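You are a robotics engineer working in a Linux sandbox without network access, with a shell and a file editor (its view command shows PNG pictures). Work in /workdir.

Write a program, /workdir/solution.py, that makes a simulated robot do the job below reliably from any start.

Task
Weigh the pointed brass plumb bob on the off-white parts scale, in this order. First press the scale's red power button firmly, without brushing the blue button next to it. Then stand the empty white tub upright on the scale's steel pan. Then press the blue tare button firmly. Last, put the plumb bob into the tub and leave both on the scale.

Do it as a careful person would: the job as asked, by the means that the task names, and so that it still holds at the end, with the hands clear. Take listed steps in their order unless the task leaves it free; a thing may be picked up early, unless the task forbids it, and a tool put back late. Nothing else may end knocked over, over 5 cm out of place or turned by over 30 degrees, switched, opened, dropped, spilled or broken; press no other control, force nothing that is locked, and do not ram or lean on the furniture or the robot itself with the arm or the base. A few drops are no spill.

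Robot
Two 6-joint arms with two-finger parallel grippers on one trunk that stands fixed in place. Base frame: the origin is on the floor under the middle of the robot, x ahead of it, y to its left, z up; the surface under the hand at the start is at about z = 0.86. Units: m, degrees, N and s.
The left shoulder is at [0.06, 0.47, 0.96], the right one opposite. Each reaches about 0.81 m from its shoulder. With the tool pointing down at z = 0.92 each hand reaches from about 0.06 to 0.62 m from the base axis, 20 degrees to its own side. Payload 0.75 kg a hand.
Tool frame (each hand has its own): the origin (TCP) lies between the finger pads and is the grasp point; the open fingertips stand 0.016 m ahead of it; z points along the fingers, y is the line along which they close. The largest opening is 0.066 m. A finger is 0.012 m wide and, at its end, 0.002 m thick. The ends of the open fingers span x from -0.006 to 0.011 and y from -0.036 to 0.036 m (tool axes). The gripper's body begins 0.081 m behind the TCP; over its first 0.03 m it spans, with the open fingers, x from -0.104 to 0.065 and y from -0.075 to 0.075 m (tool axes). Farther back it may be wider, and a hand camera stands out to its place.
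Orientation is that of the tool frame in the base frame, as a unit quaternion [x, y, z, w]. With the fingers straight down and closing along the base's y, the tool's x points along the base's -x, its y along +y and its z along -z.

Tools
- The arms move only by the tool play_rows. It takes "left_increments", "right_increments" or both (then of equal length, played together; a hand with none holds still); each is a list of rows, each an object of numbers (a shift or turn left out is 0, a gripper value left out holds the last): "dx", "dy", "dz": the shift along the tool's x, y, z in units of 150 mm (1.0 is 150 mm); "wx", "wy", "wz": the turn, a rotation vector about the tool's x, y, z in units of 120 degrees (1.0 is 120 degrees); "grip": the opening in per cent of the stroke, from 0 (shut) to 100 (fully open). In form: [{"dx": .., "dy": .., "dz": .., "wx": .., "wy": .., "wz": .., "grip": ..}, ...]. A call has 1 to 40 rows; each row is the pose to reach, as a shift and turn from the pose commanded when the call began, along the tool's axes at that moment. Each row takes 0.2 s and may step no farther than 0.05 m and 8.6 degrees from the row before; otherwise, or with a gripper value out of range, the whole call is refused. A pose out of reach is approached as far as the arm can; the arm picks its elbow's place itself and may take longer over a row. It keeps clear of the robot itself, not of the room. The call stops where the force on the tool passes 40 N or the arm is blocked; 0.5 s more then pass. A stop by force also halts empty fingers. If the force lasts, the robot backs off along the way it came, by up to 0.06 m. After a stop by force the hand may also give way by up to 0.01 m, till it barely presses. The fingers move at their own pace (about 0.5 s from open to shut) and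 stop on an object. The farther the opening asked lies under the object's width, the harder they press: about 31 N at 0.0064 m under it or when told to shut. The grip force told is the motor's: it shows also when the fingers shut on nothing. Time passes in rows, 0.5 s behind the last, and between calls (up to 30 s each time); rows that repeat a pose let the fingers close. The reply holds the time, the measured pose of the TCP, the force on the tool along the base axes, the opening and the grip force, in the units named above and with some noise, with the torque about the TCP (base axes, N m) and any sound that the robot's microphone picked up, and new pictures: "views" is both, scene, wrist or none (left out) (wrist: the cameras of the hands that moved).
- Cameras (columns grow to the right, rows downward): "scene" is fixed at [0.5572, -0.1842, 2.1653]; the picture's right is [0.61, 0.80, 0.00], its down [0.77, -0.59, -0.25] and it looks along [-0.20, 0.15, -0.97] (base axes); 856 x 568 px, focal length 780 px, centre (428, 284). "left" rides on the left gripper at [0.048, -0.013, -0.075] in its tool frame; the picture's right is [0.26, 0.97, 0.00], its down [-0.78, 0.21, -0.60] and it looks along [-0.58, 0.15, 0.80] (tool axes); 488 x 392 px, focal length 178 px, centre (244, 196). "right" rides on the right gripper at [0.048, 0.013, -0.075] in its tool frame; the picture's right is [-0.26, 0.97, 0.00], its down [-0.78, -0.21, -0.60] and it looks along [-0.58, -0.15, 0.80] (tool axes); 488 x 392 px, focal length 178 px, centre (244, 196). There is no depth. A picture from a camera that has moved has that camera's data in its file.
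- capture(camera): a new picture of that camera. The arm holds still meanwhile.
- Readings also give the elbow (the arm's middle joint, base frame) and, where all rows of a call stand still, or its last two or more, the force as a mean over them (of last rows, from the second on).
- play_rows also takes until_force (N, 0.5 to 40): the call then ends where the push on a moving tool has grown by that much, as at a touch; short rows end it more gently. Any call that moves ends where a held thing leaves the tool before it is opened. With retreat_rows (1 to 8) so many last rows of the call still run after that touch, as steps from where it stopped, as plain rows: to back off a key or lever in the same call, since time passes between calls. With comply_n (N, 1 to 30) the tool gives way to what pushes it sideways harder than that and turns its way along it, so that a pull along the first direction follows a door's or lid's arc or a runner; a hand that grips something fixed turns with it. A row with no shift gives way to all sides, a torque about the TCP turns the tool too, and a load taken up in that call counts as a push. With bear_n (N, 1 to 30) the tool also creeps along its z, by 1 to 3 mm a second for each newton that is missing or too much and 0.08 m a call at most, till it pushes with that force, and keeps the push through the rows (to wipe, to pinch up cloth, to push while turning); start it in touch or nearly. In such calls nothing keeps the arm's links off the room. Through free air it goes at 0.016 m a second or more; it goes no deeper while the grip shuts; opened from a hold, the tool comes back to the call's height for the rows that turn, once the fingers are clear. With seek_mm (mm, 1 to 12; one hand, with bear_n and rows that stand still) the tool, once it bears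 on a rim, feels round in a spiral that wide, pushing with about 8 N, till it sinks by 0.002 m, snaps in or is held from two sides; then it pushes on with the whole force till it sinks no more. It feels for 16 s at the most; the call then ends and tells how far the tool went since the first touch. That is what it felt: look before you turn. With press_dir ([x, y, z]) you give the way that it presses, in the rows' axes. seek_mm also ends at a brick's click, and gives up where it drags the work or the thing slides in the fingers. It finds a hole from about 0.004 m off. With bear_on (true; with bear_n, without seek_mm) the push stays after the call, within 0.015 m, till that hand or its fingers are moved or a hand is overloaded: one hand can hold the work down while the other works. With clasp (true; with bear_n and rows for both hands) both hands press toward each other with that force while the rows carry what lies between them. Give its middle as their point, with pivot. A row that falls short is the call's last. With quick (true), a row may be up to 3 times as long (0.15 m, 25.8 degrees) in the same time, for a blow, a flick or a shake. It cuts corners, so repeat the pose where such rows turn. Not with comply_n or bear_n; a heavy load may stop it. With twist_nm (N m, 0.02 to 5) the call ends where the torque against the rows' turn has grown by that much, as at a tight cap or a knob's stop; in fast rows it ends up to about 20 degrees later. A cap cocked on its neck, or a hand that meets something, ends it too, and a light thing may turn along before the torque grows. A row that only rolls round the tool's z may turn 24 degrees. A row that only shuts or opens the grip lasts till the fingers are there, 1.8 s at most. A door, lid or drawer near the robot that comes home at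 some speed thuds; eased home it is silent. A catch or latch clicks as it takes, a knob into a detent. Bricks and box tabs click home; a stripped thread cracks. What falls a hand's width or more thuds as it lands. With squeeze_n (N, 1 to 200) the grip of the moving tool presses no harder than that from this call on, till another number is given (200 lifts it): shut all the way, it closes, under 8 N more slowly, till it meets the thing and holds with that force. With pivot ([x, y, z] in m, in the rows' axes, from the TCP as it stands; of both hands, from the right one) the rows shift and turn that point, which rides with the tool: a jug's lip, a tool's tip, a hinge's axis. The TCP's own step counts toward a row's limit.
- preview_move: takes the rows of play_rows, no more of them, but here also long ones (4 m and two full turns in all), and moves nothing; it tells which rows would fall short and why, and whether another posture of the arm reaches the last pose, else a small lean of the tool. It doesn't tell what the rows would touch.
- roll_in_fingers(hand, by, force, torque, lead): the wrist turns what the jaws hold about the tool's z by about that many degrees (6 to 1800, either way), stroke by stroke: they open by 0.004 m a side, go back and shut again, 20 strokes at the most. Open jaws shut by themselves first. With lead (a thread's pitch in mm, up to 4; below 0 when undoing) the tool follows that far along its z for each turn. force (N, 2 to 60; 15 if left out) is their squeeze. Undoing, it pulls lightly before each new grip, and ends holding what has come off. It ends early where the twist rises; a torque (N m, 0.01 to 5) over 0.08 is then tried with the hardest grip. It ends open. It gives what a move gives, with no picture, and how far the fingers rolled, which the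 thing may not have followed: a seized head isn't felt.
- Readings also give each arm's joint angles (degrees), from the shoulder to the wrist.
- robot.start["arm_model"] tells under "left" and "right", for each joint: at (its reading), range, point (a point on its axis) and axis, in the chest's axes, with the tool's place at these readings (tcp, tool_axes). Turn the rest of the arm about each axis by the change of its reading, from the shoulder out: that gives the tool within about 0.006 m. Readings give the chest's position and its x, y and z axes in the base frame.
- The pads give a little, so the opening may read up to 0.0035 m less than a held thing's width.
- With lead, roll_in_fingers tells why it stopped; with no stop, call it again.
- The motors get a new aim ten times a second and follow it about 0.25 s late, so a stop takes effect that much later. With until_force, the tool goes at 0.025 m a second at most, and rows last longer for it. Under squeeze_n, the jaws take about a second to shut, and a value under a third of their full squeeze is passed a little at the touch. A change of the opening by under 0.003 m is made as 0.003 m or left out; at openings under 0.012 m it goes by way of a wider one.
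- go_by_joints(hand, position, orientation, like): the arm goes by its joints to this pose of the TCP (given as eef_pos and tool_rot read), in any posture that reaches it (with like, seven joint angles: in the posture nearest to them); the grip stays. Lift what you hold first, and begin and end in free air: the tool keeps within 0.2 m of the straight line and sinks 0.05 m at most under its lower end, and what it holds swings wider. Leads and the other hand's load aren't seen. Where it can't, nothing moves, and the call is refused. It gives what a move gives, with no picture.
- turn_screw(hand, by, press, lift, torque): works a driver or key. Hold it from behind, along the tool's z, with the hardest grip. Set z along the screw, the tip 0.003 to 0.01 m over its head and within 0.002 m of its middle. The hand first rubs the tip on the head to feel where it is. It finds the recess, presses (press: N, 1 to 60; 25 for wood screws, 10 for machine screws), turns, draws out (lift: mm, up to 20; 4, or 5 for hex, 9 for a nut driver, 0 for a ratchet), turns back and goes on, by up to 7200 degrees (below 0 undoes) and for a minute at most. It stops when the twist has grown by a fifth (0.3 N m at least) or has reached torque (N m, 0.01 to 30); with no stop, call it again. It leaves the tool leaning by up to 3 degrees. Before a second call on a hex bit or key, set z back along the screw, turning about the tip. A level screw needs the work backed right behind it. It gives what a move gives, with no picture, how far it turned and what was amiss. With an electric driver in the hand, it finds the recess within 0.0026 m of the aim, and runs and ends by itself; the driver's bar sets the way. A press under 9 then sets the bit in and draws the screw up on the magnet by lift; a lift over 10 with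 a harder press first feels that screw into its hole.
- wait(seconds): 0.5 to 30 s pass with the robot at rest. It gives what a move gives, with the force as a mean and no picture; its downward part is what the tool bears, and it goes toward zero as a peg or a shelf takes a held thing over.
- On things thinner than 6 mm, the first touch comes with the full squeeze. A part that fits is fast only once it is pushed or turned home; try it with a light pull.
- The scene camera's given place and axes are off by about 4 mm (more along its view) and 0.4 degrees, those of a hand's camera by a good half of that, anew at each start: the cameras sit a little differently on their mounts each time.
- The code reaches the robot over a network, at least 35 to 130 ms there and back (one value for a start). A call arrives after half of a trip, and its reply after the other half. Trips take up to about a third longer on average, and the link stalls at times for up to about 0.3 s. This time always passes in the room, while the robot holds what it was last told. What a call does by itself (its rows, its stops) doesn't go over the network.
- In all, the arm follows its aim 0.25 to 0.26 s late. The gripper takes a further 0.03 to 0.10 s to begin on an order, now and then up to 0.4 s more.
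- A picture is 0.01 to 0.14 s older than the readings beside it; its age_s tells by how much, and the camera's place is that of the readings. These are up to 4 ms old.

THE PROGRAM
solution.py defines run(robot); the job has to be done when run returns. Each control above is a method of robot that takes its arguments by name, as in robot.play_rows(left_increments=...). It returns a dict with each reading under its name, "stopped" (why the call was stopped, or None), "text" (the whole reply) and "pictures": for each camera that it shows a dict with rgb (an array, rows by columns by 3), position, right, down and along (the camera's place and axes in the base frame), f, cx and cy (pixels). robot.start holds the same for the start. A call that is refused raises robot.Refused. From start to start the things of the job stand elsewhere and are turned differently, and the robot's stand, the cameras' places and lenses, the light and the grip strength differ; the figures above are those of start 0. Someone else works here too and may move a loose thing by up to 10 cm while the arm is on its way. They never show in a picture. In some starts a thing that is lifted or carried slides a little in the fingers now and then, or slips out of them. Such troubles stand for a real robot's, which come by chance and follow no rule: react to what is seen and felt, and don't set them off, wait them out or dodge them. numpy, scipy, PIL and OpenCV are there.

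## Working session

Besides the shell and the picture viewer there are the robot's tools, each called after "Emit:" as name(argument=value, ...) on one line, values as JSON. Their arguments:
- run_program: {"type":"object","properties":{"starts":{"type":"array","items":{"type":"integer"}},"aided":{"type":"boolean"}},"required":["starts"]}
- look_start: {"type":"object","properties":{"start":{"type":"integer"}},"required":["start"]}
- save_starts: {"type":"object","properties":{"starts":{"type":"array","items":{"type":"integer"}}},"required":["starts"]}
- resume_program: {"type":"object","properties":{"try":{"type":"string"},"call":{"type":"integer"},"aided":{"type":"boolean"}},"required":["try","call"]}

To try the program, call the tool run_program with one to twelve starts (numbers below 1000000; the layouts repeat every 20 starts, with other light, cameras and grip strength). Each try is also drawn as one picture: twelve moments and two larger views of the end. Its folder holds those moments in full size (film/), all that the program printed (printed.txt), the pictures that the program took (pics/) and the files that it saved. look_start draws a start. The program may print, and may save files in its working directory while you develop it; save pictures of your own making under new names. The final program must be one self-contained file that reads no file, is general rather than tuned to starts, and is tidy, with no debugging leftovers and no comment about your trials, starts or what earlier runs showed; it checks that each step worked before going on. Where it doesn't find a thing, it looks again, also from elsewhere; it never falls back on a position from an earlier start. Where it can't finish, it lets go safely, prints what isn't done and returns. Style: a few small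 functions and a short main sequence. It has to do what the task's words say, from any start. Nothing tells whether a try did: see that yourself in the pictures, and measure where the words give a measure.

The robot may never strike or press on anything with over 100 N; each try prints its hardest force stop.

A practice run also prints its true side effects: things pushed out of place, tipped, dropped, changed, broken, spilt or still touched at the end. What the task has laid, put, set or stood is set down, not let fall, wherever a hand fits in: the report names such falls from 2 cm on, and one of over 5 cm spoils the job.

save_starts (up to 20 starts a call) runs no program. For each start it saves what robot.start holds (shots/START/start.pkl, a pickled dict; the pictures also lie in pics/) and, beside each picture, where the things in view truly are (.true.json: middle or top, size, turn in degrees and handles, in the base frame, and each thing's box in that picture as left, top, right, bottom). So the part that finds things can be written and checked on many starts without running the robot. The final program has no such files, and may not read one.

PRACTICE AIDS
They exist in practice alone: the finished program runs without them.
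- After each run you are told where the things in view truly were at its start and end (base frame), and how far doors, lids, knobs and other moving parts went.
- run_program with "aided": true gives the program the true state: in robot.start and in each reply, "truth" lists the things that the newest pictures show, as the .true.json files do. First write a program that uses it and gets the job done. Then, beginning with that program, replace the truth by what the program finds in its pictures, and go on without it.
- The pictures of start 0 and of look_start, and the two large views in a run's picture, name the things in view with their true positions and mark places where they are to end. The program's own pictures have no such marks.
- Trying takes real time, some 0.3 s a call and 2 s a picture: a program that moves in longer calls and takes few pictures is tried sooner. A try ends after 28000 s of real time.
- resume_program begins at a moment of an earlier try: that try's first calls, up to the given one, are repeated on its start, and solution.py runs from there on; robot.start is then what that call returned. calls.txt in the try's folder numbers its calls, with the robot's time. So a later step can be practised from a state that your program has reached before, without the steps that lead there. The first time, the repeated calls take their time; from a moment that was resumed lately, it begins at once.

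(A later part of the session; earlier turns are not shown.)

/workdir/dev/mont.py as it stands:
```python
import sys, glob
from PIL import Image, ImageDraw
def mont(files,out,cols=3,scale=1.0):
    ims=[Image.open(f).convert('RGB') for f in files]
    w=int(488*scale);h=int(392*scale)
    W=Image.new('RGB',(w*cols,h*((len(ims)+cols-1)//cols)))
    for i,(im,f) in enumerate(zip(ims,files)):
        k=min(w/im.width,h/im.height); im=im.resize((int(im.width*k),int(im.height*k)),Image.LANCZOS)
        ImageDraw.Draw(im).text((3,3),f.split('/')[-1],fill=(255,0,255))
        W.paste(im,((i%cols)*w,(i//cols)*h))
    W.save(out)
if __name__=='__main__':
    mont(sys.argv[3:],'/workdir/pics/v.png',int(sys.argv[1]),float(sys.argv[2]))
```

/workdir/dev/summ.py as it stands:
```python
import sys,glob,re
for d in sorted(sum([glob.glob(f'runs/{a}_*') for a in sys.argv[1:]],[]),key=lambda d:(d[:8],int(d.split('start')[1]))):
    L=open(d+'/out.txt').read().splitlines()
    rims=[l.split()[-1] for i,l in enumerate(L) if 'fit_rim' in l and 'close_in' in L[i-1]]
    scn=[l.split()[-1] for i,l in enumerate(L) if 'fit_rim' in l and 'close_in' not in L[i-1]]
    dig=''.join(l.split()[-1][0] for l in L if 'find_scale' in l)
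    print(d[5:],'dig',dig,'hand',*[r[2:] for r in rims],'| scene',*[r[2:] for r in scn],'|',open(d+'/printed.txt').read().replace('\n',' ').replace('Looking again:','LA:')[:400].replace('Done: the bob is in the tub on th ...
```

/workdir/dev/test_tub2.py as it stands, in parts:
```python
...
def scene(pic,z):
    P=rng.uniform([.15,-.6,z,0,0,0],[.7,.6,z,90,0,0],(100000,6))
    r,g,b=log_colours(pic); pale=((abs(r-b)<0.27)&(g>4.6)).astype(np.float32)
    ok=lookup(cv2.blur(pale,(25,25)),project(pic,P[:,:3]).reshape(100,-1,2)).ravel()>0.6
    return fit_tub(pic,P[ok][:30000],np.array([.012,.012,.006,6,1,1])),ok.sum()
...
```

Emit:
run_program(starts=[40,41,43,44,45,46,47,48,49,50,53,56])

```text
start 40: the program ran to its end; ended at 132 s after 90 calls; force stops 0; side effects: none; picture: runs/010_start40/film.png
truly, at the start (base frame, m): scale power button middle [0.3, 0.015, 0.908], slid to -0.0 (shut 0.0, open 0.003); weighing tub middle [0.404, -0.182, 0.89], turned -68.0 degrees; scale top [0.435, 0.05, 0.924], turned -90.0 degrees; scale tare button middle [0.3, -0.028, 0.908], slid to -0.0 (shut 0.0, open 0.003); plumb bob middle [0.359, 0.209, 0.885], turned -180.0 degrees; scale pan middle [0.435, 0.05, 0.921], slid to -0.0 (shut -0.002, open 0.01); parts scale middle [0.4, 0.05, 0.882], turned -90.0 degrees; pine offcut middle [0.62, -0.17, 0.879], turned -88.0 degrees
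truly, at the end (base frame, m): scale power button middle [0.3, 0.015, 0.908], slid to -0.0 (shut 0.0, open 0.003); weighing tub middle [0.439, 0.049, 0.953], turned -91.0 degrees; scale top [0.435, 0.05, 0.924], turned -90.0 degrees; scale tare button middle [0.3, -0.028, 0.908], slid to -0.0 (shut 0.0, open 0.003); plumb bob middle [0.445, 0.05, 0.952], turned -137.0 degrees; tags bin middle [0.61, -0.63, 0.88], turned 0.0 degrees; index card middle [0.58, -0.8, 0.861], turned -90.0 degrees
truly, parts that move: scale power button slides from 0 (shut) to 3 (open) mm: -0 at the start, -0 to 3 on the way, -0 at the end; scale tare button slides from 0 (shut) to 3 (open) mm: -0 at the start, -0 to 3 on the way, -0 at the end; scale pan slides from -2 (shut) to 10 (open) mm: -0 at the start, -0 to 1.5 on the way, 0.4 at the end
Done: the bob is in the tub on the tared scale.

start 41: the program ran to its end; ended at 323 s after 214 calls; force stops 0; side effects: none; picture: runs/010_start41/film.png
truly, at the start (base frame, m): scale power button middle [0.3, 0.065, 0.908], slid to -0.0 (shut 0.0, open 0.003); weighing tub middle [0.324, -0.197, 0.89], turned -167.0 degrees; scale top [0.435, 0.1, 0.924], turned -90.0 degrees; scale tare button middle [0.3, 0.022, 0.908], slid to -0.0 (shut 0.0, open 0.003); plumb bob middle [0.382, 0.297, 0.885], turned -139.0 degrees; scale pan middle [0.435, 0.1, 0.921], slid to -0.0 (shut -0.002, open 0.01); parts scale middle [0.4, 0.1, 0.882], turned -90.0 degrees; pine offcut middle [0.62, -0.12, 0.879], turned -88.0 degrees; subfloor sample middle [0.62, -0.23, 0.879], turned -90.0 degrees
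truly, at the end (base frame, m): scale power button middle [0.3, 0.065, 0.908], slid to -0.0 (shut 0.0, open 0.003); weighing tub middle [0.429, 0.099, 0.953], turned -166.0 degrees; scale top [0.435, 0.1, 0.924], turned -90.0 degrees; scale tare button middle [0.3, 0.022, 0.908], slid to -0.0 (shut 0.0, open 0.003); plumb bob middle [0.431, 0.096, 0.952], turned 144.0 degrees; tags bin middle [0.61, -0.58, 0.88], turned 0.0 degrees
truly, parts that move: scale power button slides from 0 (shut) to 3 (open) mm: -0 at the start, -0 to 3 on the way, -0 at the end; scale tare button slides from 0 (shut) to 3 (open) mm: -0 at the start, -0 to 3 on the way, -0 at the end; scale pan slides from -2 (shut) to 10 (open) mm: -0 at the start, -0 to 1.7 on the way, 0.4 at the end; cordless drill bit turns from 0 (shut) to 360 (open) degrees: 0 at the start, 0 to 0 on the way, 0 at the end; pack f release button turns from 0 (shut) to 12 (open) degrees: -0 at the start, -0 to -0 on the way, -0 at the end; cordless drill trigger slides from 0 (shut) to 9 (open) mm: -0 at the start, -0 to -0 on the way, -0 at the end; pack c release button turns from 0 (shut) to 12 (open) degrees: -0 at the start, -0 to -0 on the way, -0 at the end; green screw gun bit turns from 0 (shut) to 360 (open) degrees: 0 at the start, 0 to 0 on the way, 0 at the end
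Looking again: the thing is not where it was seen
Looking again: the thing is not where it was seen
Done: the bob is in the tub on the tared scale.

start 43: the program ran to its end; ended at 150 s after 97 calls; force stops 0; side effects: none; picture: runs/010_start43/film.png
truly, at the start (base frame, m): scale power button middle [0.25, 0.015, 0.908], slid to -0.0 (shut 0.0, open 0.003); weighing tub middle [0.349, -0.266, 0.89], turned 31.0 degrees; scale top [0.385, 0.05, 0.924], turned -90.0 degrees; scale tare button middle [0.25, -0.028, 0.908], slid to -0.0 (shut 0.0, open 0.003); plumb bob middle [0.271, 0.291, 0.885], turned 21.0 degrees; scale pan middle [0.385, 0.05, 0.921], slid to -0.0 (shut -0.002, open 0.01); parts scale middle [0.35, 0.05, 0.882], turned -90.0 degrees; pine offcut middle [0.57, -0.17, 0.879], turned -88.0 degrees; subfloor sample middle [0.57, -0.28, 0.879], turned -90.0 degrees; filled panel middle [0.615, 0.06, 0.869], turned -90.0 degrees; brass bar pull middle [0.58, -0.412, 0.869], turned 0.0 degrees
truly, at the end (base frame, m): scale power button middle [0.25, 0.015, 0.908], slid to -0.0 (shut 0.0, open 0.003); weighing tub middle [0.388, 0.056, 0.953], turned -3.0 degrees; scale top [0.385, 0.05, 0.924], turned -90.0 degrees; scale tare button middle [0.25, -0.028, 0.908], slid to -0.0 (shut 0.0, open 0.003); plumb bob middle [0.391, 0.054, 0.952], turned -53.0 degrees; tags bin middle [0.56, -0.63, 0.88], turned 0.0 degrees; index card middle [0.53, -0.8, 0.861], turned -90.0 degrees; brass bar pull middle [0.58, -0.504, 0.869], turned -1.0 degrees; marked drawer front middle [0.55, 0.43, 0.869], turned -88.0 degrees
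truly, parts that move: scale power button slides from 0 (shut) to 3 (open) mm: -0 at the start, -0 to 3 on the way, -0 at the end; scale tare button slides from 0 (shut) to 3 (open) mm: -0 at the start, -0 to 3 on the way, -0 at the end; scale pan slides from -2 (shut) to 10 (open) mm: -0 at the start, -0 to 1.7 on the way, 0.4 at the end
Looking again: the thing is not where it was seen
Done: the bob is in the tub on the tared scale.

start 44: the program ran to its end; ended at 126 s after 90 calls; force stops 0; side effects: none; picture: runs/010_start44/film.png
truly, at the start (base frame, m): scale power button middle [0.25, -0.035, 0.908], slid to -0.0 (shut 0.0, open 0.003); weighing tub middle [0.299, -0.187, 0.89], turned -179.0 degrees; scale top [0.385, 0.0, 0.924], turned -90.0 degrees; scale tare button middle [0.25, -0.078, 0.908], slid to -0.0 (shut 0.0, open 0.003); plumb bob middle [0.424, 0.324, 0.885], turned 180.0 degrees; scale pan middle [0.385, 0.0, 0.921], slid to -0.0 (shut -0.002, open 0.01); parts scale middle [0.35, 0.0, 0.882], turned -90.0 degrees; pine offcut middle [0.57, -0.22, 0.879], turned -88.0 degrees; filled panel middle [0.615, 0.01, 0.869], turned -90.0 degrees; subfloor sample middle [0.57, -0.33, 0.879], turned -90.0 degrees; marked drawer front middle [0.55, 0.38, 0.869], turned -88.0 degrees
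truly, at the end (base frame, m): scale power button middle [0.25, -0.034, 0.908], slid to -0.0 (shut 0.0, open 0.003); weighing tub middle [0.391, 0.0, 0.953], turned 175.0 degrees; scale top [0.385, 0.0, 0.924], turned -90.0 degrees; scale tare button middle [0.25, -0.077, 0.908], slid to -0.0 (shut 0.0, open 0.003); plumb bob middle [0.389, -0.003, 0.952], turned 97.0 degrees; right cleat screw middle [0.55, 0.66, 0.914], slid to 0.0 (shut 0.0, open 0.02); tags bin middle [0.56, -0.68, 0.88], turned 0.0 degrees; hanging cleat middle [0.55, 0.76, 0.88], turned -90.0 degrees; brass bar pull middle [0.58, -0.554, 0.869], turned -1.0 degrees; pulls bin middle [0.58, -0.51, 0.887], turned 0.0 degrees; brass bar pull middle [0.58, -0.508, 0.869], turned 0.0 degrees
truly, parts that move: scale power button slides from 0 (shut) to 3 (open) mm: -0 at the start, -0 to 3 on the way, -0 at the end; scale tare button slides from 0 (shut) to 3 (open) mm: -0 at the start, -0 to 3 on the way, -0 at the end; scale pan slides from -2 (shut) to 10 (open) mm: -0 at the start, -0 to 1.8 on the way, 0.4 at the end; right cleat screw slides from 0 (shut) to 20 (open) mm: 0 at the start, 0 to 0 on the way, 0 at the end; cordless drill bit turns from 0 (shut) to 360 (open) degrees: 0 at the start, 0 to 0 on the way, 0 at the end; green screw gun bit turns from 0 (shut) to 360 (open) degrees: 0 at the start, 0 to 0 on the way, 0 at the end; pack d release button turns from 0 (shut) to 12 (open) degrees: -0 at the start, -0 to -0 on the way, -0 at the end
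Done: the bob is in the tub on the tared scale.

start 45: the program ran to its end; ended at 184 s after 116 calls; force stops 0; side effects: none; picture: runs/010_start45/film.png
truly, at the start (base frame, m): scale power button middle [0.3, 0.015, 0.908], slid to -0.0 (shut 0.0, open 0.003); weighing tub middle [0.357, -0.314, 0.89], turned -90.0 degrees; scale top [0.435, 0.05, 0.924], turned -90.0 degrees; scale tare button middle [0.3, -0.028, 0.908], slid to -0.0 (shut 0.0, open 0.003); plumb bob middle [0.342, 0.256, 0.885], turned 106.0 degrees; scale pan middle [0.435, 0.05, 0.921], slid to -0.0 (shut -0.002, open 0.01); parts scale middle [0.4, 0.05, 0.882], turned -90.0 degrees; pine offcut middle [0.62, -0.17, 0.879], turned -88.0 degrees; subfloor sample middle [0.62, -0.28, 0.879], turned -90.0 degrees; filled panel middle [0.665, 0.06, 0.869], turned -90.0 degrees
truly, at the end (base frame, m): scale power button middle [0.3, 0.015, 0.908], slid to -0.0 (shut 0.0, open 0.003); weighing tub middle [0.434, 0.053, 0.953], turned -94.0 degrees; scale top [0.435, 0.05, 0.924], turned -90.0 degrees; scale tare button middle [0.3, -0.028, 0.908], slid to -0.0 (shut 0.0, open 0.003); plumb bob middle [0.433, 0.05, 0.952], turned 101.0 degrees; index card middle [0.58, -0.8, 0.861], turned -90.0 degrees; tags bin middle [0.61, -0.63, 0.88], turned 0.0 degrees
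truly, parts that move: scale power button slides from 0 (shut) to 3 (open) mm: -0 at the start, -0 to 3 on the way, -0 at the end; scale tare button slides from 0 (shut) to 3 (open) mm: -0 at the start, -0 to 3 on the way, -0 at the end; scale pan slides from -2 (shut) to 10 (open) mm: -0 at the start, -0 to 1.6 on the way, 0.4 at the end
Looking again: the thing is not where it was seen
Done: the bob is in the tub on the tared scale.

start 46: the program ran to its end; ended at 129 s after 89 calls; force stops 0; side effects: none; picture: runs/010_start46/film.png
truly, at the start (base frame, m): scale power button middle [0.3, -0.035, 0.908], slid to -0.0 (shut 0.0, open 0.003); weighing tub middle [0.383, -0.301, 0.89], turned -169.0 degrees; scale top [0.435, 0.0, 0.924], turned -90.0 degrees; scale tare button middle [0.3, -0.078, 0.908], slid to -0.0 (shut 0.0, open 0.003); plumb bob middle [0.269, 0.267, 0.885], turned -136.0 degrees; scale pan middle [0.435, 0.0, 0.921], slid to -0.0 (shut -0.002, open 0.01); parts scale middle [0.4, 0.0, 0.882], turned -90.0 degrees; pine offcut middle [0.62, -0.22, 0.879], turned -88.0 degrees
truly, at the end (base frame, m): scale power button middle [0.301, -0.033, 0.908], slid to -0.0 (shut 0.0, open 0.003); weighing tub middle [0.432, -0.003, 0.953], turned -167.0 degrees; scale top [0.436, 0.001, 0.924], turned -90.0 degrees; scale tare button middle [0.301, -0.076, 0.908], slid to -0.0 (shut 0.0, open 0.003); plumb bob middle [0.431, -0.002, 0.952], turned 142.0 degrees; tags bin middle [0.61, -0.68, 0.88], turned 0.0 degrees
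truly, parts that move: scale power button slides from 0 (shut) to 3 (open) mm: -0 at the start, -0 to 3 on the way, -0 at the end; scale tare button slides from 0 (shut) to 3 (open) mm: -0 at the start, -0 to 3 on the way, -0 at the end; scale pan slides from -2 (shut) to 10 (open) mm: -0 at the start, -0 to 1.7 on the way, 0.4 at the end
Done: the bob is in the tub on the tared scale.

start 47: the program ran to its end; ended at 130 s after 89 calls; force stops 0; side effects: none; picture: runs/010_start47/film.png
truly, at the start (base frame, m): scale power button middle [0.25, 0.015, 0.908], slid to -0.0 (shut 0.0, open 0.003); weighing tub middle [0.252, -0.262, 0.89], turned -1.0 degrees; scale top [0.385, 0.05, 0.924], turned -90.0 degrees; scale tare button middle [0.25, -0.028, 0.908], slid to -0.0 (shut 0.0, open 0.003); plumb bob middle [0.377, 0.268, 0.885], turned 43.0 degrees; scale pan middle [0.385, 0.05, 0.921], slid to -0.0 (shut -0.002, open 0.01); parts scale middle [0.35, 0.05, 0.882], turned -90.0 degrees; pine offcut middle [0.57, -0.17, 0.879], turned -88.0 degrees; subfloor sample middle [0.57, -0.28, 0.879], turned -90.0 degrees; filled panel middle [0.615, 0.06, 0.869], turned -90.0 degrees; brass bar pull middle [0.58, -0.412, 0.869], turned 0.0 degrees
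truly, at the end (base frame, m): scale power button middle [0.251, 0.017, 0.908], slid to -0.0 (shut 0.0, open 0.003); weighing tub middle [0.384, 0.049, 0.953], turned 5.0 degrees; scale top [0.386, 0.051, 0.924], turned -90.0 degrees; scale tare button middle [0.25, -0.026, 0.908], slid to -0.0 (shut 0.0, open 0.003); plumb bob middle [0.386, 0.046, 0.952], turned -39.0 degrees; tags bin middle [0.56, -0.63, 0.88], turned 0.0 degrees; index card middle [0.53, -0.8, 0.861], turned -90.0 degrees; brass bar pull middle [0.58, -0.504, 0.869], turned -1.0 degrees; marked drawer front middle [0.55, 0.43, 0.869], turned -88.0 degrees; brass bar pull middle [0.58, -0.458, 0.869], turned 0.0 degrees; pulls bin middle [0.58, -0.46, 0.887], turned 0.0 degrees
truly, parts that move: scale power button slides from 0 (shut) to 3 (open) mm: -0 at the start, -0 to 3 on the way, -0 at the end; scale tare button slides from 0 (shut) to 3 (open) mm: -0 at the start, -0 to 3 on the way, -0 at the end; scale pan slides from -2 (shut) to 10 (open) mm: -0 at the start, -0 to 1.8 on the way, 0.4 at the end
Done: the bob is in the tub on the tared scale.

start 48: the program ran to its end; ended at 657 s after 434 calls; force stops 0; side effects: none; picture: runs/010_start48/film.png
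truly, at the start (base frame, m): scale power button middle [0.35, 0.015, 0.908], slid to -0.0 (shut 0.0, open 0.003); weighing tub middle [0.46, -0.253, 0.89], turned 70.0 degrees; scale top [0.485, 0.05, 0.924], turned -90.0 degrees; scale tare button middle [0.35, -0.028, 0.908], slid to -0.0 (shut 0.0, open 0.003); plumb bob middle [0.448, 0.3, 0.885], turned -172.0 degrees; scale pan middle [0.485, 0.05, 0.921], slid to -0.0 (shut -0.002, open 0.01); parts scale middle [0.45, 0.05, 0.882], turned -90.0 degrees; pine offcut middle [0.67, -0.17, 0.879], turned -88.0 degrees; subfloor sample middle [0.67, -0.28, 0.879], turned -90.0 degrees
truly, at the end (base frame, m): scale power button middle [0.35, 0.015, 0.909], slid to -0.0 (shut 0.0, open 0.003); weighing tub middle [0.46, -0.253, 0.89], turned 70.0 degrees; scale top [0.485, 0.05, 0.924], turned -90.0 degrees; scale tare button middle [0.35, -0.028, 0.909], slid to -0.0 (shut 0.0, open 0.003); plumb bob middle [0.448, 0.3, 0.885], turned -172.0 degrees
truly, parts that move: scale power button slides from 0 (shut) to 3 (open) mm: -0 at the start, -0 to 3 on the way, -0 at the end; scale tare button slides from 0 (shut) to 3 (open) mm: -0 at the start, -0 to -0 on the way, -0 at the end; scale pan slides from -2 (shut) to 10 (open) mm: -0 at the start, -0 to -0 on the way, 0 at the end
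Looking again: the thing is not where it was seen
Looking again: the thing is not where it was seen
Looking again: the thing is not where it was seen
Looking again: the thing is not where it was seen
Looking again: the thing is not where it was seen
Looking again: the thing is not where it was seen
Looking again: the thing is not where it was seen
Looking again: the thing is not where it was seen
Looking again: the thing is not where it was seen
Looking again: the thing is not where it was seen
Looking again: the thing is not where it was seen
Looking again: the thing is not where it was seen
Looking again: the thing is not where it was seen
Looking again: the thing is not where it was seen
Looking again: the thing is not where it was seen
Not done: stand the tub on the pan; tare the scale; put the bob into the tub.

start 49: the program ran to its end; ended at 130 s after 92 calls; force stops 0; side effects: none; picture: runs/010_start49/film.png
truly, at the start (base frame, m): scale power button middle [0.4, -0.035, 0.908], slid to -0.0 (shut 0.0, open 0.003); weighing tub middle [0.414, -0.352, 0.89], turned -4.0 degrees; scale top [0.535, 0.0, 0.924], turned -90.0 degrees; scale tare button middle [0.4, -0.078, 0.908], slid to -0.0 (shut 0.0, open 0.003); plumb bob middle [0.556, 0.283, 0.885], turned -159.0 degrees; parts scale middle [0.5, 0.0, 0.882], turned -90.0 degrees; scale pan middle [0.535, 0.0, 0.921], slid to -0.0 (shut -0.002, open 0.01)
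truly, at the end (base frame, m): scale power button middle [0.4, -0.035, 0.908], slid to -0.0 (shut 0.0, open 0.003); weighing tub middle [0.528, -0.004, 0.953], turned 28.0 degrees; scale top [0.535, 0.0, 0.924], turned -90.0 degrees; scale tare button middle [0.4, -0.078, 0.908], slid to -0.0 (shut 0.0, open 0.003); plumb bob middle [0.53, -0.011, 0.952], turned 142.0 degrees
truly, parts that move: scale power button slides from 0 (shut) to 3 (open) mm: -0 at the start, -0 to 3 on the way, -0 at the end; scale tare button slides from 0 (shut) to 3 (open) mm: -0 at the start, -0 to 3 on the way, -0 at the end; scale pan slides from -2 (shut) to 10 (open) mm: -0 at the start, -0 to 1.7 on the way, 0.4 at the end; right cleat screw slides from 0 (shut) to 20 (open) mm: 0 at the start, 0 to 0 on the way, 0 at the end; pack d release button turns from 0 (shut) to 12 (open) degrees: -0 at the start, -0 to -0 on the way, -0 at the end; green screw gun bit turns from 0 (shut) to 360 (open) degrees: -0 at the start, -0 to -0 on the way, -0 at the end; cordless drill bit turns from 0 (shut) to 360 (open) degrees: 0 at the start, 0 to 0 on the way, 0 at the end; green screw gun trigger slides from 0 (shut) to 9 (open) mm: -0 at the start, -0 to -0 on the way, -0 at the end
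Done: the bob is in the tub on the tared scale.

start 50: the program ran to its end; ended at 150 s after 103 calls; force stops 0; side effects: none; picture: runs/010_start50/film.png
truly, at the start (base frame, m): scale power button middle [0.3, 0.015, 0.908], slid to -0.0 (shut 0.0, open 0.003); weighing tub middle [0.355, -0.206, 0.89], turned 165.0 degrees; scale top [0.435, 0.05, 0.924], turned -90.0 degrees; scale tare button middle [0.3, -0.028, 0.908], slid to -0.0 (shut 0.0, open 0.003); plumb bob middle [0.484, 0.339, 0.885], turned -119.0 degrees; scale pan middle [0.435, 0.05, 0.921], slid to -0.0 (shut -0.002, open 0.01); parts scale middle [0.4, 0.05, 0.882], turned -90.0 degrees; pine offcut middle [0.62, -0.17, 0.879], turned -88.0 degrees
truly, at the end (base frame, m): scale power button middle [0.3, 0.016, 0.908], slid to -0.0 (shut 0.0, open 0.003); weighing tub middle [0.427, 0.049, 0.953], turned -175.0 degrees; scale top [0.435, 0.051, 0.924], turned -90.0 degrees; scale tare button middle [0.3, -0.027, 0.908], slid to -0.0 (shut 0.0, open 0.003); plumb bob middle [0.431, 0.05, 0.952], turned 142.0 degrees; tags bin middle [0.61, -0.63, 0.88], turned 0.0 degrees
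truly, parts that move: scale power button slides from 0 (shut) to 3 (open) mm: -0 at the start, -0 to 3 on the way, -0 at the end; scale tare button slides from 0 (shut) to 3 (open) mm: -0 at the start, -0 to 3 on the way, -0 at the end; scale pan slides from -2 (shut) to 10 (open) mm: -0 at the start, -0 to 1.8 on the way, 0.4 at the end; green screw gun bit turns from 0 (shut) to 360 (open) degrees: -0 at the start, -0 to -0 on the way, -0 at the end; pack d release button turns from 0 (shut) to 12 (open) degrees: -0 at the start, -0 to -0 on the way, -0 at the end; cordless drill bit turns from 0 (shut) to 360 (open) degrees: 0 at the start, 0 to 0 on the way, 0 at the end; green screw gun trigger slides from 0 (shut) to 9 (open) mm: -0 at the start, -0 to -0 on the way, -0 at the end; pack c release button turns from 0 (shut) to 12 (open) degrees: -0 at the start, -0 to -0 on the way, -0 at the end
Looking again: the thing is not where it was seen
Done: the bob is in the tub on the tared scale.

start 53: the program ran to its end; ended at 149 s after 101 calls; force stops 0; side effects: none; picture: runs/010_start53/film.png
truly, at the start (base frame, m): scale power button middle [0.25, 0.015, 0.908], slid to -0.0 (shut 0.0, open 0.003); weighing tub middle [0.384, -0.256, 0.89], turned 133.0 degrees; scale top [0.385, 0.05, 0.924], turned -90.0 degrees; scale tare button middle [0.25, -0.028, 0.908], slid to -0.0 (shut 0.0, open 0.003); plumb bob middle [0.313, 0.35, 0.885], turned 98.0 degrees; scale pan middle [0.385, 0.05, 0.921], slid to -0.0 (shut -0.002, open 0.01); parts scale middle [0.35, 0.05, 0.882], turned -90.0 degrees; pine offcut middle [0.57, -0.17, 0.879], turned -88.0 degrees; subfloor sample middle [0.57, -0.28, 0.879], turned -90.0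 degrees; filled panel middle [0.615, 0.06, 0.869], turned -90.0 degrees
truly, at the end (base frame, m): scale power button middle [0.25, 0.016, 0.908], slid to -0.0 (shut 0.0, open 0.003); weighing tub middle [0.389, 0.048, 0.953], turned 85.0 degrees; scale top [0.385, 0.051, 0.924], turned -90.0 degrees; scale tare button middle [0.25, -0.027, 0.908], slid to -0.0 (shut 0.0, open 0.003); plumb bob middle [0.389, 0.044, 0.952], turned 10.0 degrees; tags bin middle [0.56, -0.63, 0.88], turned 0.0 degrees; index card middle [0.53, -0.8, 0.861], turned -90.0 degrees; brass bar pull middle [0.58, -0.504, 0.869], turned -1.0 degrees; brass bar pull middle [0.58, -0.458, 0.869], turned 0.0 degrees; pulls bin middle [0.58, -0.46, 0.887], turned 0.0 degrees
truly, parts that move: scale power button slides from 0 (shut) to 3 (open) mm: -0 at the start, -0 to 3 on the way, -0 at the end; scale tare button slides from 0 (shut) to 3 (open) mm: -0 at the start, -0 to 3 on the way, -0 at the end; scale pan slides from -2 (shut) to 10 (open) mm: -0 at the start, -0 to 1.9 on the way, 0.4 at the end
Looking again: the thing is not where it was seen
Done: the bob is in the tub on the tared scale.

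start 56: the program ran to its end; ended at 382 s after 271 calls; force stops 0; side effects: none; picture: runs/010_start56/film.png
truly, at the start (base frame, m): scale power button middle [0.25, 0.115, 0.908], slid to -0.0 (shut 0.0, open 0.003); weighing tub middle [0.36, -0.143, 0.89], turned -16.0 degrees; scale top [0.385, 0.15, 0.924], turned -90.0 degrees; scale tare button middle [0.25, 0.072, 0.908], slid to -0.0 (shut 0.0, open 0.003); plumb bob middle [0.239, 0.314, 0.885], turned 93.0 degrees; scale pan middle [0.385, 0.15, 0.921], slid to -0.0 (shut -0.002, open 0.01); parts scale middle [0.35, 0.15, 0.882], turned -90.0 degrees; pine offcut middle [0.57, -0.07, 0.879], turned -88.0 degrees; subfloor sample middle [0.57, -0.18, 0.879], turned -90.0 degrees; filled panel middle [0.615, 0.16, 0.869], turned -90.0 degrees; brass bar pull middle [0.58, -0.312, 0.869], turned 0.0 degrees
truly, at the end (base frame, m): scale power button middle [0.25, 0.115, 0.908], slid to -0.0 (shut 0.0, open 0.003); weighing tub middle [0.377, 0.151, 0.954], turned -67.0 degrees; scale tare button middle [0.25, 0.072, 0.908], slid to -0.0 (shut 0.0, open 0.003); plumb bob middle [0.239, 0.314, 0.885], turned 93.0 degrees; scale pan middle [0.385, 0.15, 0.921], slid to 0.0001 (shut -0.002, open 0.01); parts scale middle [0.35, 0.15, 0.882], turned -90.0 degrees; filled panel middle [0.615, 0.16, 0.869], turned -90.0 degrees; pine offcut middle [0.57, -0.07, 0.879], turned -88.0 degrees; marked drawer front middle [0.55, 0.53, 0.869], turned -88.0 degrees; subfloor sample middle [0.57, -0.18, 0.879], turned -90.0 degrees; cabinet screw middle [0.695, -0.071, 0.864], turned -88.0 degrees; cabinet screw middle [0.718, -0.07, 0.864], turned -91.0 degrees; hanging cleat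 middle [0.55, 0.91, 0.88], turned -90.0 degrees; old ledger block middle [0.75, 0.38, 0.88], turned -90.0 degrees
truly, parts that move: scale power button slides from 0 (shut) to 3 (open) mm: -0 at the start, -0 to 3 on the way, -0 at the end; scale tare button slides from 0 (shut) to 3 (open) mm: -0 at the start, -0 to -0 on the way, -0 at the end; scale pan slides from -2 (shut) to 10 (open) mm: -0 at the start, -0 to 1.8 on the way, 0.1 at the end
Looking again: the thing is not where it was seen
Looking again: the right hand does not get where it should
Looking again: the thing is not where it was seen
Looking again: the right hand does not get where it should
Looking again: the right hand does not get where it should
Looking again: the thing is not where it was seen
Looking again: the right hand does not get where it should
Looking again: the right hand does not get where it should
Looking again: the right hand does not get where it should
Looking again: the thing is not where it was seen
Looking again: the right hand does not get where it should
Looking again: the thing is not where it was seen
Looking again: the right hand does not get where it should
Looking again: the right hand does not get where it should
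Looking again: the right hand does not get where it should
Not done: stand the tub on the pan; tare the scale; put the bob into the tub.
```

```bash
cd /workdir; python3 dev/summ.py 010 | cut -c1-230; echo; grep -v "park<\|ready<\|button_pl" runs/010_start48/out.txt | sed -n 12,28p | cut -c1-150; echo; grep -v "park<\|ready<\|button_pl" runs/010_start56/out.txt | sed -n 9,50p | cut -c1-150
```

```text
010_start40 dig 01213 hand 81 70 55 59 45 | scene 41 83 86 41 86 40 87 41 | DONE 
010_start41 dig 012111113 hand 86 68 49 16 19 42 39 | scene 17 84 26 18 17 17 40 52 37 36 49 25 24 17 25 18 38 56 25 17 25 16 39 51 36 28 49 25 25 15 26 18 39 55 24 18 25 19 38 54 36 36 47 29 26 16 26 16 35 40 37 34 49 22 29 17 28
010_start43 dig 012113 hand 85 71 60 53 48 | scene 35 86 62 25 64 23 64 27 64 28 | LA: the thing is not where it was seen DONE 
010_start44 dig 01213 hand 78 77 67 49 53 | scene 37 77 76 44 77 44 79 44 | DONE 
010_start45 dig 012113 hand 88 79 66 49 38 46 46 | scene 35 81 78 41 78 41 77 41 79 41 | LA: the thing is not where it was seen DONE 
010_start46 dig 01213 hand 85 72 65 58 54 | scene 20 85 65 27 67 28 65 27 | DONE 
010_start47 dig 01213 hand 86 76 65 49 49 | scene 24 84 88 33 88 33 88 30 | DONE 
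010_start48 dig NNN0NNN1NNN1NNN1NNN1NNN1NNN1NNN1NNN1NNN1NNN1NNN1NNN1NNN1NNN1NNN1 hand 01 08 09 05 07 04 02 12 07 .02 03 14 07 12 09 | scene 18 41 18 41 34 47 32 18 41 18 41 35 46 33 18 42 18 41 34 48 31 18 42 18 41 35 48 33 19 42 
010_start49 dig 01213 hand 88 82 62 60 57 | scene 37 84 85 13 85 20 86 20 | DONE 
010_start50 dig 011213 hand 85 71 56 76 72 57 54 58 50 | scene 40 76 38 77 81 32 82 32 84 34 | LA: the thing is not where it was seen DONE 
010_start53 dig 011213 hand 83 62 44 86 66 62 60 50 | scene 37 80 36 81 81 34 80 33 81 33 | LA: the thing is not where it was seen DONE 
010_start56 dig 0122222222 hand 77 74 63 72 79 81 77 76 76 73 81 88 75 75 75 72 74 84 83 46 | scene 20 84 37 36 38 36 43 36 38 37 38 36 43 37 37 37 38 36 45 36 38 36 38 36 47 34 38 36 38 36 45 34 38 36 38 36 44 35 38 36 38 37 44 3

35.2 r go<rise<park 7 [0.353  0.0185 1.0088] err [  1.   -0.  -41.2] w 0.0 F [-1.1, -4.0, -9.8] 
36.4 r go<rise<park 3 [0.3524 0.0186 1.0502] err [0.5 0.1 0.2] w 0.0 F [-1.5, -1.5, -8.8] 
  find_scale None
  find_scale None
47.5 l go<search<advance 2 [0.3076 0.3997 1.0763] err [ 7.6 -0.3 -3.7] w 0.0659 F [12.3, -3.3, 7.8] 
  find_scale None
49.5 l go<search<advance 7 [0.2952 0.1512 1.0821] err [-4.8  1.2  2.1] w 0.0659 F [-9.0, 13.9, -10.3] 
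  find_scale red [0.3493 0.0188 0.909 ] pan [0.4843 0.0539 0.924 ] yaw 0.0 digits 1
  fit_rim [ 0.5596  0.1255  0.9792 30.6753  0.3582 -0.1223] 0.18
  fit_rim [ 0.6694 -0.44    0.9184 88.8616  2.6954  1.2006] 0.41
  fit_rim [ 0.5561  0.131   0.9786 30.898  -0.0307 -0.1991] 0.18
  fit_rim [ 0.6695 -0.4411  0.9165 88.8233  2.9484  0.7606] 0.41
62.4 l go<search<advance 2 [0.3084 0.4014 1.0778] err [ 8.4  1.4 -2.2] w 0.0659 F [12.6, -2.4, 5.5] 
  fit_rim [ 0.2241  0.6143  0.9149 90.77    2.2462  0.8193] 0.34
64.9 l go<search<advance 7 [0.2929 0.1505 1.0819] err [-7.1  0.5  1.9] w 0.0659 F [-8.9, 12.2, -10.1] 
  fit_rim [ 0.3908  0.0959  0.975   0.0077  1.4295 -0.5068] 0.47
  fit_rim [ 0.2102  0.3972  0.9198 74.0844 -0.8361  0.8343] 0.32

27.0 r go<rise<park 3 [0.2522 0.1285 1.0522] err [-0.4  0.9  2.2] w 0.0 F [-1.0, -2.8, -9.2] 
  find_scale red [0.2612 0.1231 0.909 ] pan [0.3961 0.1585 0.924 ] yaw 0.1 digits 1
  fit_rim [ 0.303   0.0949  0.9799 88.7556  0.0745  0.5169] 0.20
  fit_rim [ 0.3719 -0.1362  0.9172 74.7311  0.5111 -0.0657] 0.84
  tub_goal Grasp(point=array([0.412 , 0.1079, 0.9602]), heading=np.float64(25.140353520530567), lean=43) bias [-0.0107  0.0012  0.    ]
39.9 r go<close_in<move_tub 13 [ 0.4038 -0.2376  0.9987] err [-0.6 -1.6 -2.9] w 0.0414 F [-12.7, -4.8, -2.6] 
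  fit_rim [ 0.3678 -0.1413  0.9231 75.243  -1.7298 -1.8693] 0.77
41.5 r go<close_in<move_tub 2 [ 0.413  -0.2006  0.9649] err [0.4 0.7 1.8] w 0.0414 F [-12.6, -6.3, -1.1] 
  fit_rim [ 0.3669 -0.1411  0.9218 75.5999 -0.7877 -1.5296] 0.74
43.1 r go<close_in<move_tub 2 [ 0.4182 -0.1768  0.9361] err [0.3 0.7 0.5] w 0.0414 F [-11.8, -7.3, 0.1] 
  fit_rim [ 0.3665 -0.1388  0.9196 75.5456  0.7857 -1.1044] 0.63
45.1 r go<take<move_tub 4 [ 0.4252 -0.1449  0.9002] err [0.  0.3 0.5] w 0.0414 F [-11.3, -8.2, 2.6] 
47.7 r take<move_tub<advance 1 [ 0.4261 -0.143   0.9   ]  w 0.0021 F [-11.5, -4.7, 2.3] 
49.5 r go<rise<move_tub 6 [ 0.4265 -0.1437  0.9849] err [  0.3  -0.7 -19.1] w 0.0021 F [-0.2, -0.4, -9.7] 
50.4 r go<rise<move_tub 1 [ 0.4269 -0.143   1.0035] err [ 0.8  0.  -0.5] w 0.0021 F [-0.5, 0.5, -9.4] 
53.6 r go<lower<move_tub 13 [0.4117 0.1075 1.0228] err [-0.3 -0.4 19.3] w 0.0021 F [-10.3, -27.5, -7.9] 
54.4 r go<lower<move_tub 1 [0.4112 0.1101 1.0094] err [-0.8  2.2  5.8] w 0.0021 F [-4.4, -11.7, -0.7] 
55.4 r go<lower<move_tub 2 [0.4113 0.1081 0.9821] err [-0.7  0.2  1.1] w 0.0021 F [1.3, 6.4, 5.8] 
58.5 r bear<lower<move_tub 12 [0.4129 0.1086 0.9625]  w 0.0021 F [-1.7, -2.1, 5.0] 
61.5 r bear<lower<move_tub 12 [0.4142 0.1094 0.9614]  w 0.0021 F [2.1, 9.3, 10.0] 
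63.0 r release<move_tub<advance 1 [0.4132 0.1095 0.9621]  w 0.026 F [-7.3, -17.4, -5.0] 
64.6 r go<rise<park 5 [0.4157 0.11   1.0085] err [  2.5   0.5 -41.5] w 0.026 F [0.9, -1.4, -8.8] 
65.8 r go<rise<park 3 [0.4135 0.1084 1.0563] err [ 0.3 -1.1  6.3] w 0.026 F [6.7, 17.2, -0.6] 
  find_scale red [0.2612 0.1232 0.909 ] pan [0.3962 0.1583 0.924 ] yaw 0.0 digits 2
  fit_rim [ 0.3875  0.1578  0.9881 23.6746  0.6622 -1.5707] 0.37
  fit_rim [ 0.5406 -0.3326  0.92   90.0495 -1.2724 -1.4091] 0.36
  fit_rim [ 0.3867  0.1574  0.9927 23.3275  2.1503 -1.6002] 0.38
  fit_rim [ 0.5398 -0.3325  0.9216 90.076  -1.1558 -0.3971] 0.36
81.1 l go<search<advance 2 [0.3071 0.3993 1.0777] err [ 7.1 -0.7 -2.3] w 0.0659 F [11.6, -3.2, 5.2] 
  fit_rim [ 0.3438  0.2531  0.9843 -0.6725  0.134  -2.0905] 0.43
  fit_rim [ 0.6836  0.5492  0.9168 84.396   1.1505  5.4167] 0.36
  tub_goal Grasp(point=array([0.412 , 0.1077, 0.9602]), heading=np.float64(25.041993596857537), lean=43) bias [-0.0107  0.0012  0.    ]
92.4 r go<close_in<move_tub 21 [0.4002 0.1353 1.0243] err [-0.6 -3.8 -8.9] w 0.0422 F [-17.0, -20.7, -4.0] 
  fit_rim [  0.3664   0.2328   0.9846  -3.5501 -12.2777  -6.3777] 0.72
94.0 r go<close_in<move_tub 2 [0.422  0.1694 1.011 ] err [ 0.3  2.9 -0.3] w 0.0422 F [-21.3, -25.5, -4.8] 
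  fit_rim [ 0.3696  0.2321  0.9873 -7.1093 -9.3638 -5.9681] 0.79
95.5 r go<close_in<move_tub 1 [0.4238 0.1925 0.9909] err [-0.6 -0.5 -5.4] w 0.0422 F [-10.9, -12.5, -0.3] 
  fit_rim [  0.3687   0.2569   0.9881 -11.4032  -4.4091  -2.9274] 0.81
96.9 r go<rise<park 3 [0.4248 0.1934 0.9962] err [  1.1   0.9 -53.8] w 0.0422 F [-0.3, -0.5, 3.3] 
97.7 r go<rise<park 3 [0.4248 0.1927 0.9944] err [  1.    0.2 -55.6] w 0.0422 F [0.8, 1.6, -0.2] 
98.5 r go<rise<park 3 [0.4243 0.1915 0.9853] err [  0.5  -1.  -64.7] w 0.0422 F [2.1, -0.3, -6.2] 
99.4 r go<rise<park 4 [0.4234 0.1905 0.9897] err [ -0.3  -2.  -60.3] w 0.0422 F [1.5, 1.1, -8.1] 
```

```bash
cd /workdir; python3 - <<'E'
import glob
from PIL import Image
fs=[sorted(glob.glob('runs/010_start48/pics/*scene.png'))[1], sorted(glob.glob('runs/010_start41/pics/*scene.png'))[3], sorted(glob.glob('runs/010_start56/pics/*scene.png'))[6], sorted(glob.glob('runs/010_start41/pics/*scene.png'))[-1]]
print(fs)
W=Image.new('RGB',(856*2,568*2))
for i,f in enumerate(fs): W.paste(Image.open(f),((i%2)*856,(i//2)*568))
W.save('pics/v.png')
E
```

```text
['runs/010_start48/pics/006_scene.png', 'runs/010_start41/pics/026_scene.png', 'runs/010_start56/pics/056_scene.png', 'runs/010_start41/pics/245_scene.png']
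```

View /workdir/pics/v.png

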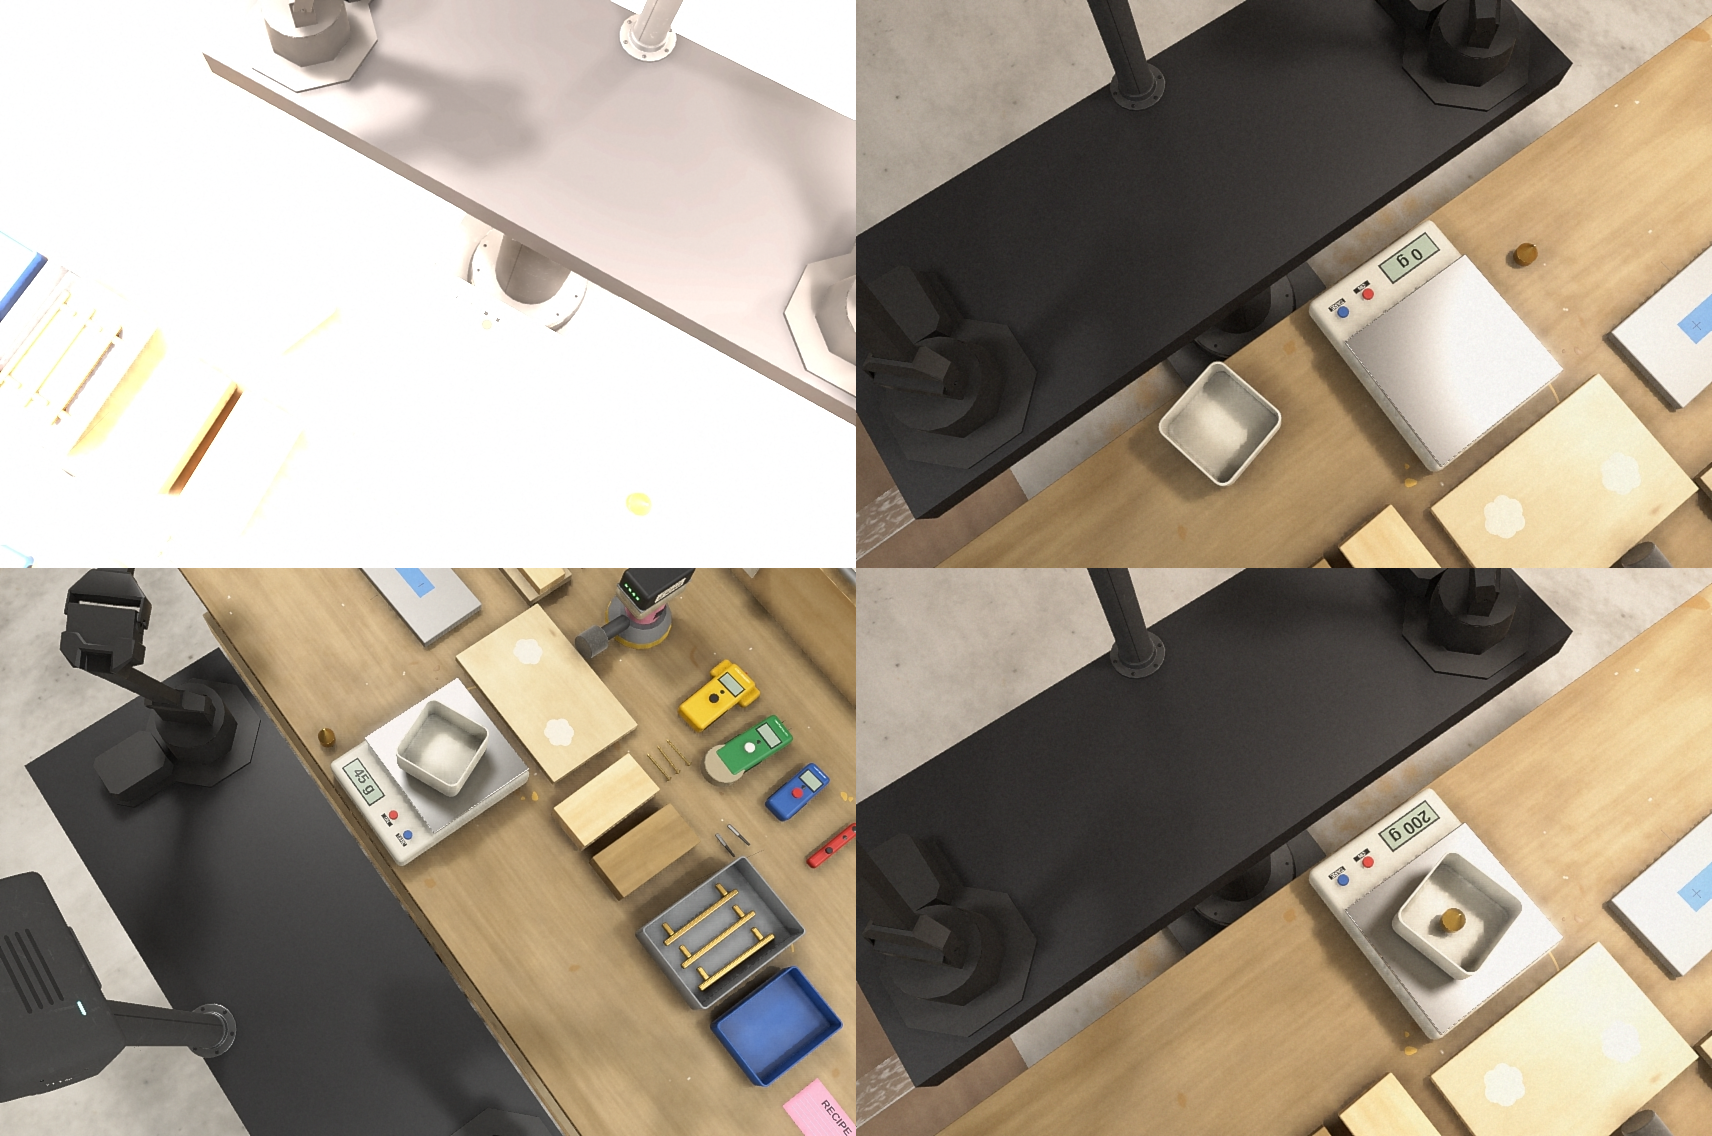

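Emit:
save_starts(starts=[100,101,102,103,104,105,106,107,108,109,110,111,112,113,114,115,116,117,118,119])

```text
shots/100: start.pkl, pics/000_scene.true.json, pics/000_right.true.json, pics/000_left.true.json
shots/101: start.pkl, pics/000_scene.true.json, pics/000_right.true.json, pics/000_left.true.json
shots/102: start.pkl, pics/000_scene.true.json, pics/000_right.true.json, pics/000_left.true.json
shots/103: start.pkl, pics/000_scene.true.json, pics/000_right.true.json, pics/000_left.true.json
shots/104: start.pkl, pics/000_scene.true.json, pics/000_right.true.json, pics/000_left.true.json
shots/105: start.pkl, pics/000_scene.true.json, pics/000_right.true.json, pics/000_left.true.json
shots/106: start.pkl, pics/000_scene.true.json, pics/000_right.true.json, pics/000_left.true.json
shots/107: start.pkl, pics/000_scene.true.json, pics/000_right.true.json, pics/000_left.true.json
shots/108: start.pkl, pics/000_scene.true.json, pics/000_right.true.json, pics/000_left.true.json
shots/109: start.pkl, pics/000_scene.true.json, pics/000_right.true.json, pics/000_left.true.json
shots/110: start.pkl, pics/000_scene.true.json, pics/000_right.true.json, pics/000_left.true.json
shots/111: start.pkl, pics/000_scene.true.json, pics/000_right.true.json, pics/000_left.true.json
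shots/112: start.pkl, pics/000_scene.true.json, pics/000_right.true.json, pics/000_left.true.json
shots/113: start.pkl, pics/000_scene.true.json, pics/000_right.true.json, pics/000_left.true.json
shots/114: start.pkl, pics/000_scene.true.json, pics/000_right.true.json, pics/000_left.true.json
shots/115: start.pkl, pics/000_scene.true.json, pics/000_right.true.json, pics/000_left.true.json
shots/116: start.pkl, pics/000_scene.true.json, pics/000_right.true.json, pics/000_left.true.json
shots/117: start.pkl, pics/000_scene.true.json, pics/000_right.true.json, pics/000_left.true.json
shots/118: start.pkl, pics/000_scene.true.json, pics/000_right.true.json, pics/000_left.true.json
shots/119: start.pkl, pics/000_scene.true.json, pics/000_right.true.json, pics/000_left.true.json
```

Emit:
save_starts(starts=[128,129,148,149,168,169,188,189,120,121,122,123,124,125,126,127,130,131,132,136])

```text
shots/128: start.pkl, pics/000_scene.true.json, pics/000_right.true.json, pics/000_left.true.json
shots/129: start.pkl, pics/000_scene.true.json, pics/000_right.true.json, pics/000_left.true.json
shots/148: start.pkl, pics/000_scene.true.json, pics/000_right.true.json, pics/000_left.true.json
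shots/149: start.pkl, pics/000_scene.true.json, pics/000_right.true.json, pics/000_left.true.json
shots/168: start.pkl, pics/000_scene.true.json, pics/000_right.true.json, pics/000_left.true.json
shots/169: start.pkl, pics/000_scene.true.json, pics/000_right.true.json, pics/000_left.true.json
shots/188: start.pkl, pics/000_scene.true.json, pics/000_right.true.json, pics/000_left.true.json
shots/189: start.pkl, pics/000_scene.true.json, pics/000_right.true.json, pics/000_left.true.json
shots/120: start.pkl, pics/000_scene.true.json, pics/000_right.true.json, pics/000_left.true.json
shots/121: start.pkl, pics/000_scene.true.json, pics/000_right.true.json, pics/000_left.true.json
shots/122: start.pkl, pics/000_scene.true.json, pics/000_right.true.json, pics/000_left.true.json
shots/123: start.pkl, pics/000_scene.true.json, pics/000_right.true.json, pics/000_left.true.json
shots/124: start.pkl, pics/000_scene.true.json, pics/000_right.true.json, pics/000_left.true.json
shots/125: start.pkl, pics/000_scene.true.json, pics/000_right.true.json, pics/000_left.true.json
shots/126: start.pkl, pics/000_scene.true.json, pics/000_right.true.json, pics/000_left.true.json
shots/127: start.pkl, pics/000_scene.true.json, pics/000_right.true.json, pics/000_left.true.json
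shots/130: start.pkl, pics/000_scene.true.json, pics/000_right.true.json, pics/000_left.true.json
shots/131: start.pkl, pics/000_scene.true.json, pics/000_right.true.json, pics/000_left.true.json
shots/132: start.pkl, pics/000_scene.true.json, pics/000_right.true.json, pics/000_left.true.json
shots/136: start.pkl, pics/000_scene.true.json, pics/000_right.true.json, pics/000_left.true.json
```

```bash
cd /workdir; ls runs/010_start48/pics/*.png | head -24 | xargs -n1 basename | tr '\n' ' '; echo;  ls runs/010_start56/pics/*.png | sed -n 10,24p | xargs -n1 basename | tr '\n' ' '; P=runs/010_start48/pics; Q=runs/010_start56/pics; python3 dev/mont.py 4 0.8 $P/000_scene.png $(ls $P/*left.png | head -3) $(ls $P/*right.png | head -2) $(ls $Q/*left.png | sed -n 2p) $(ls $Q/*right.png | sed -n 8,10p) $(ls runs/010_start41/pics/*left.png | tail -2)
```

```text
000_left.png 000_right.png 000_scene.png 006_scene.png 008_scene.png 012_left.png 015_left.png 021_right.png 023_right.png 026_right.png 035_scene.png 037_scene.png 041_left.png 044_left.png 047_scene.png 049_scene.png 054_left.png 056_left.png 063_right.png 067_scene.png 069_scene.png 073_left.png 076_left.png 079_scene.png 
029_right.png 031_right.png 033_right.png 053_scene.png 054_scene.png 056_scene.png 061_left.png 068_right.png 070_right.png 072_right.png 090_scene.png 091_scene.png 093_scene.png 098_left.png 105_right.png 
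```

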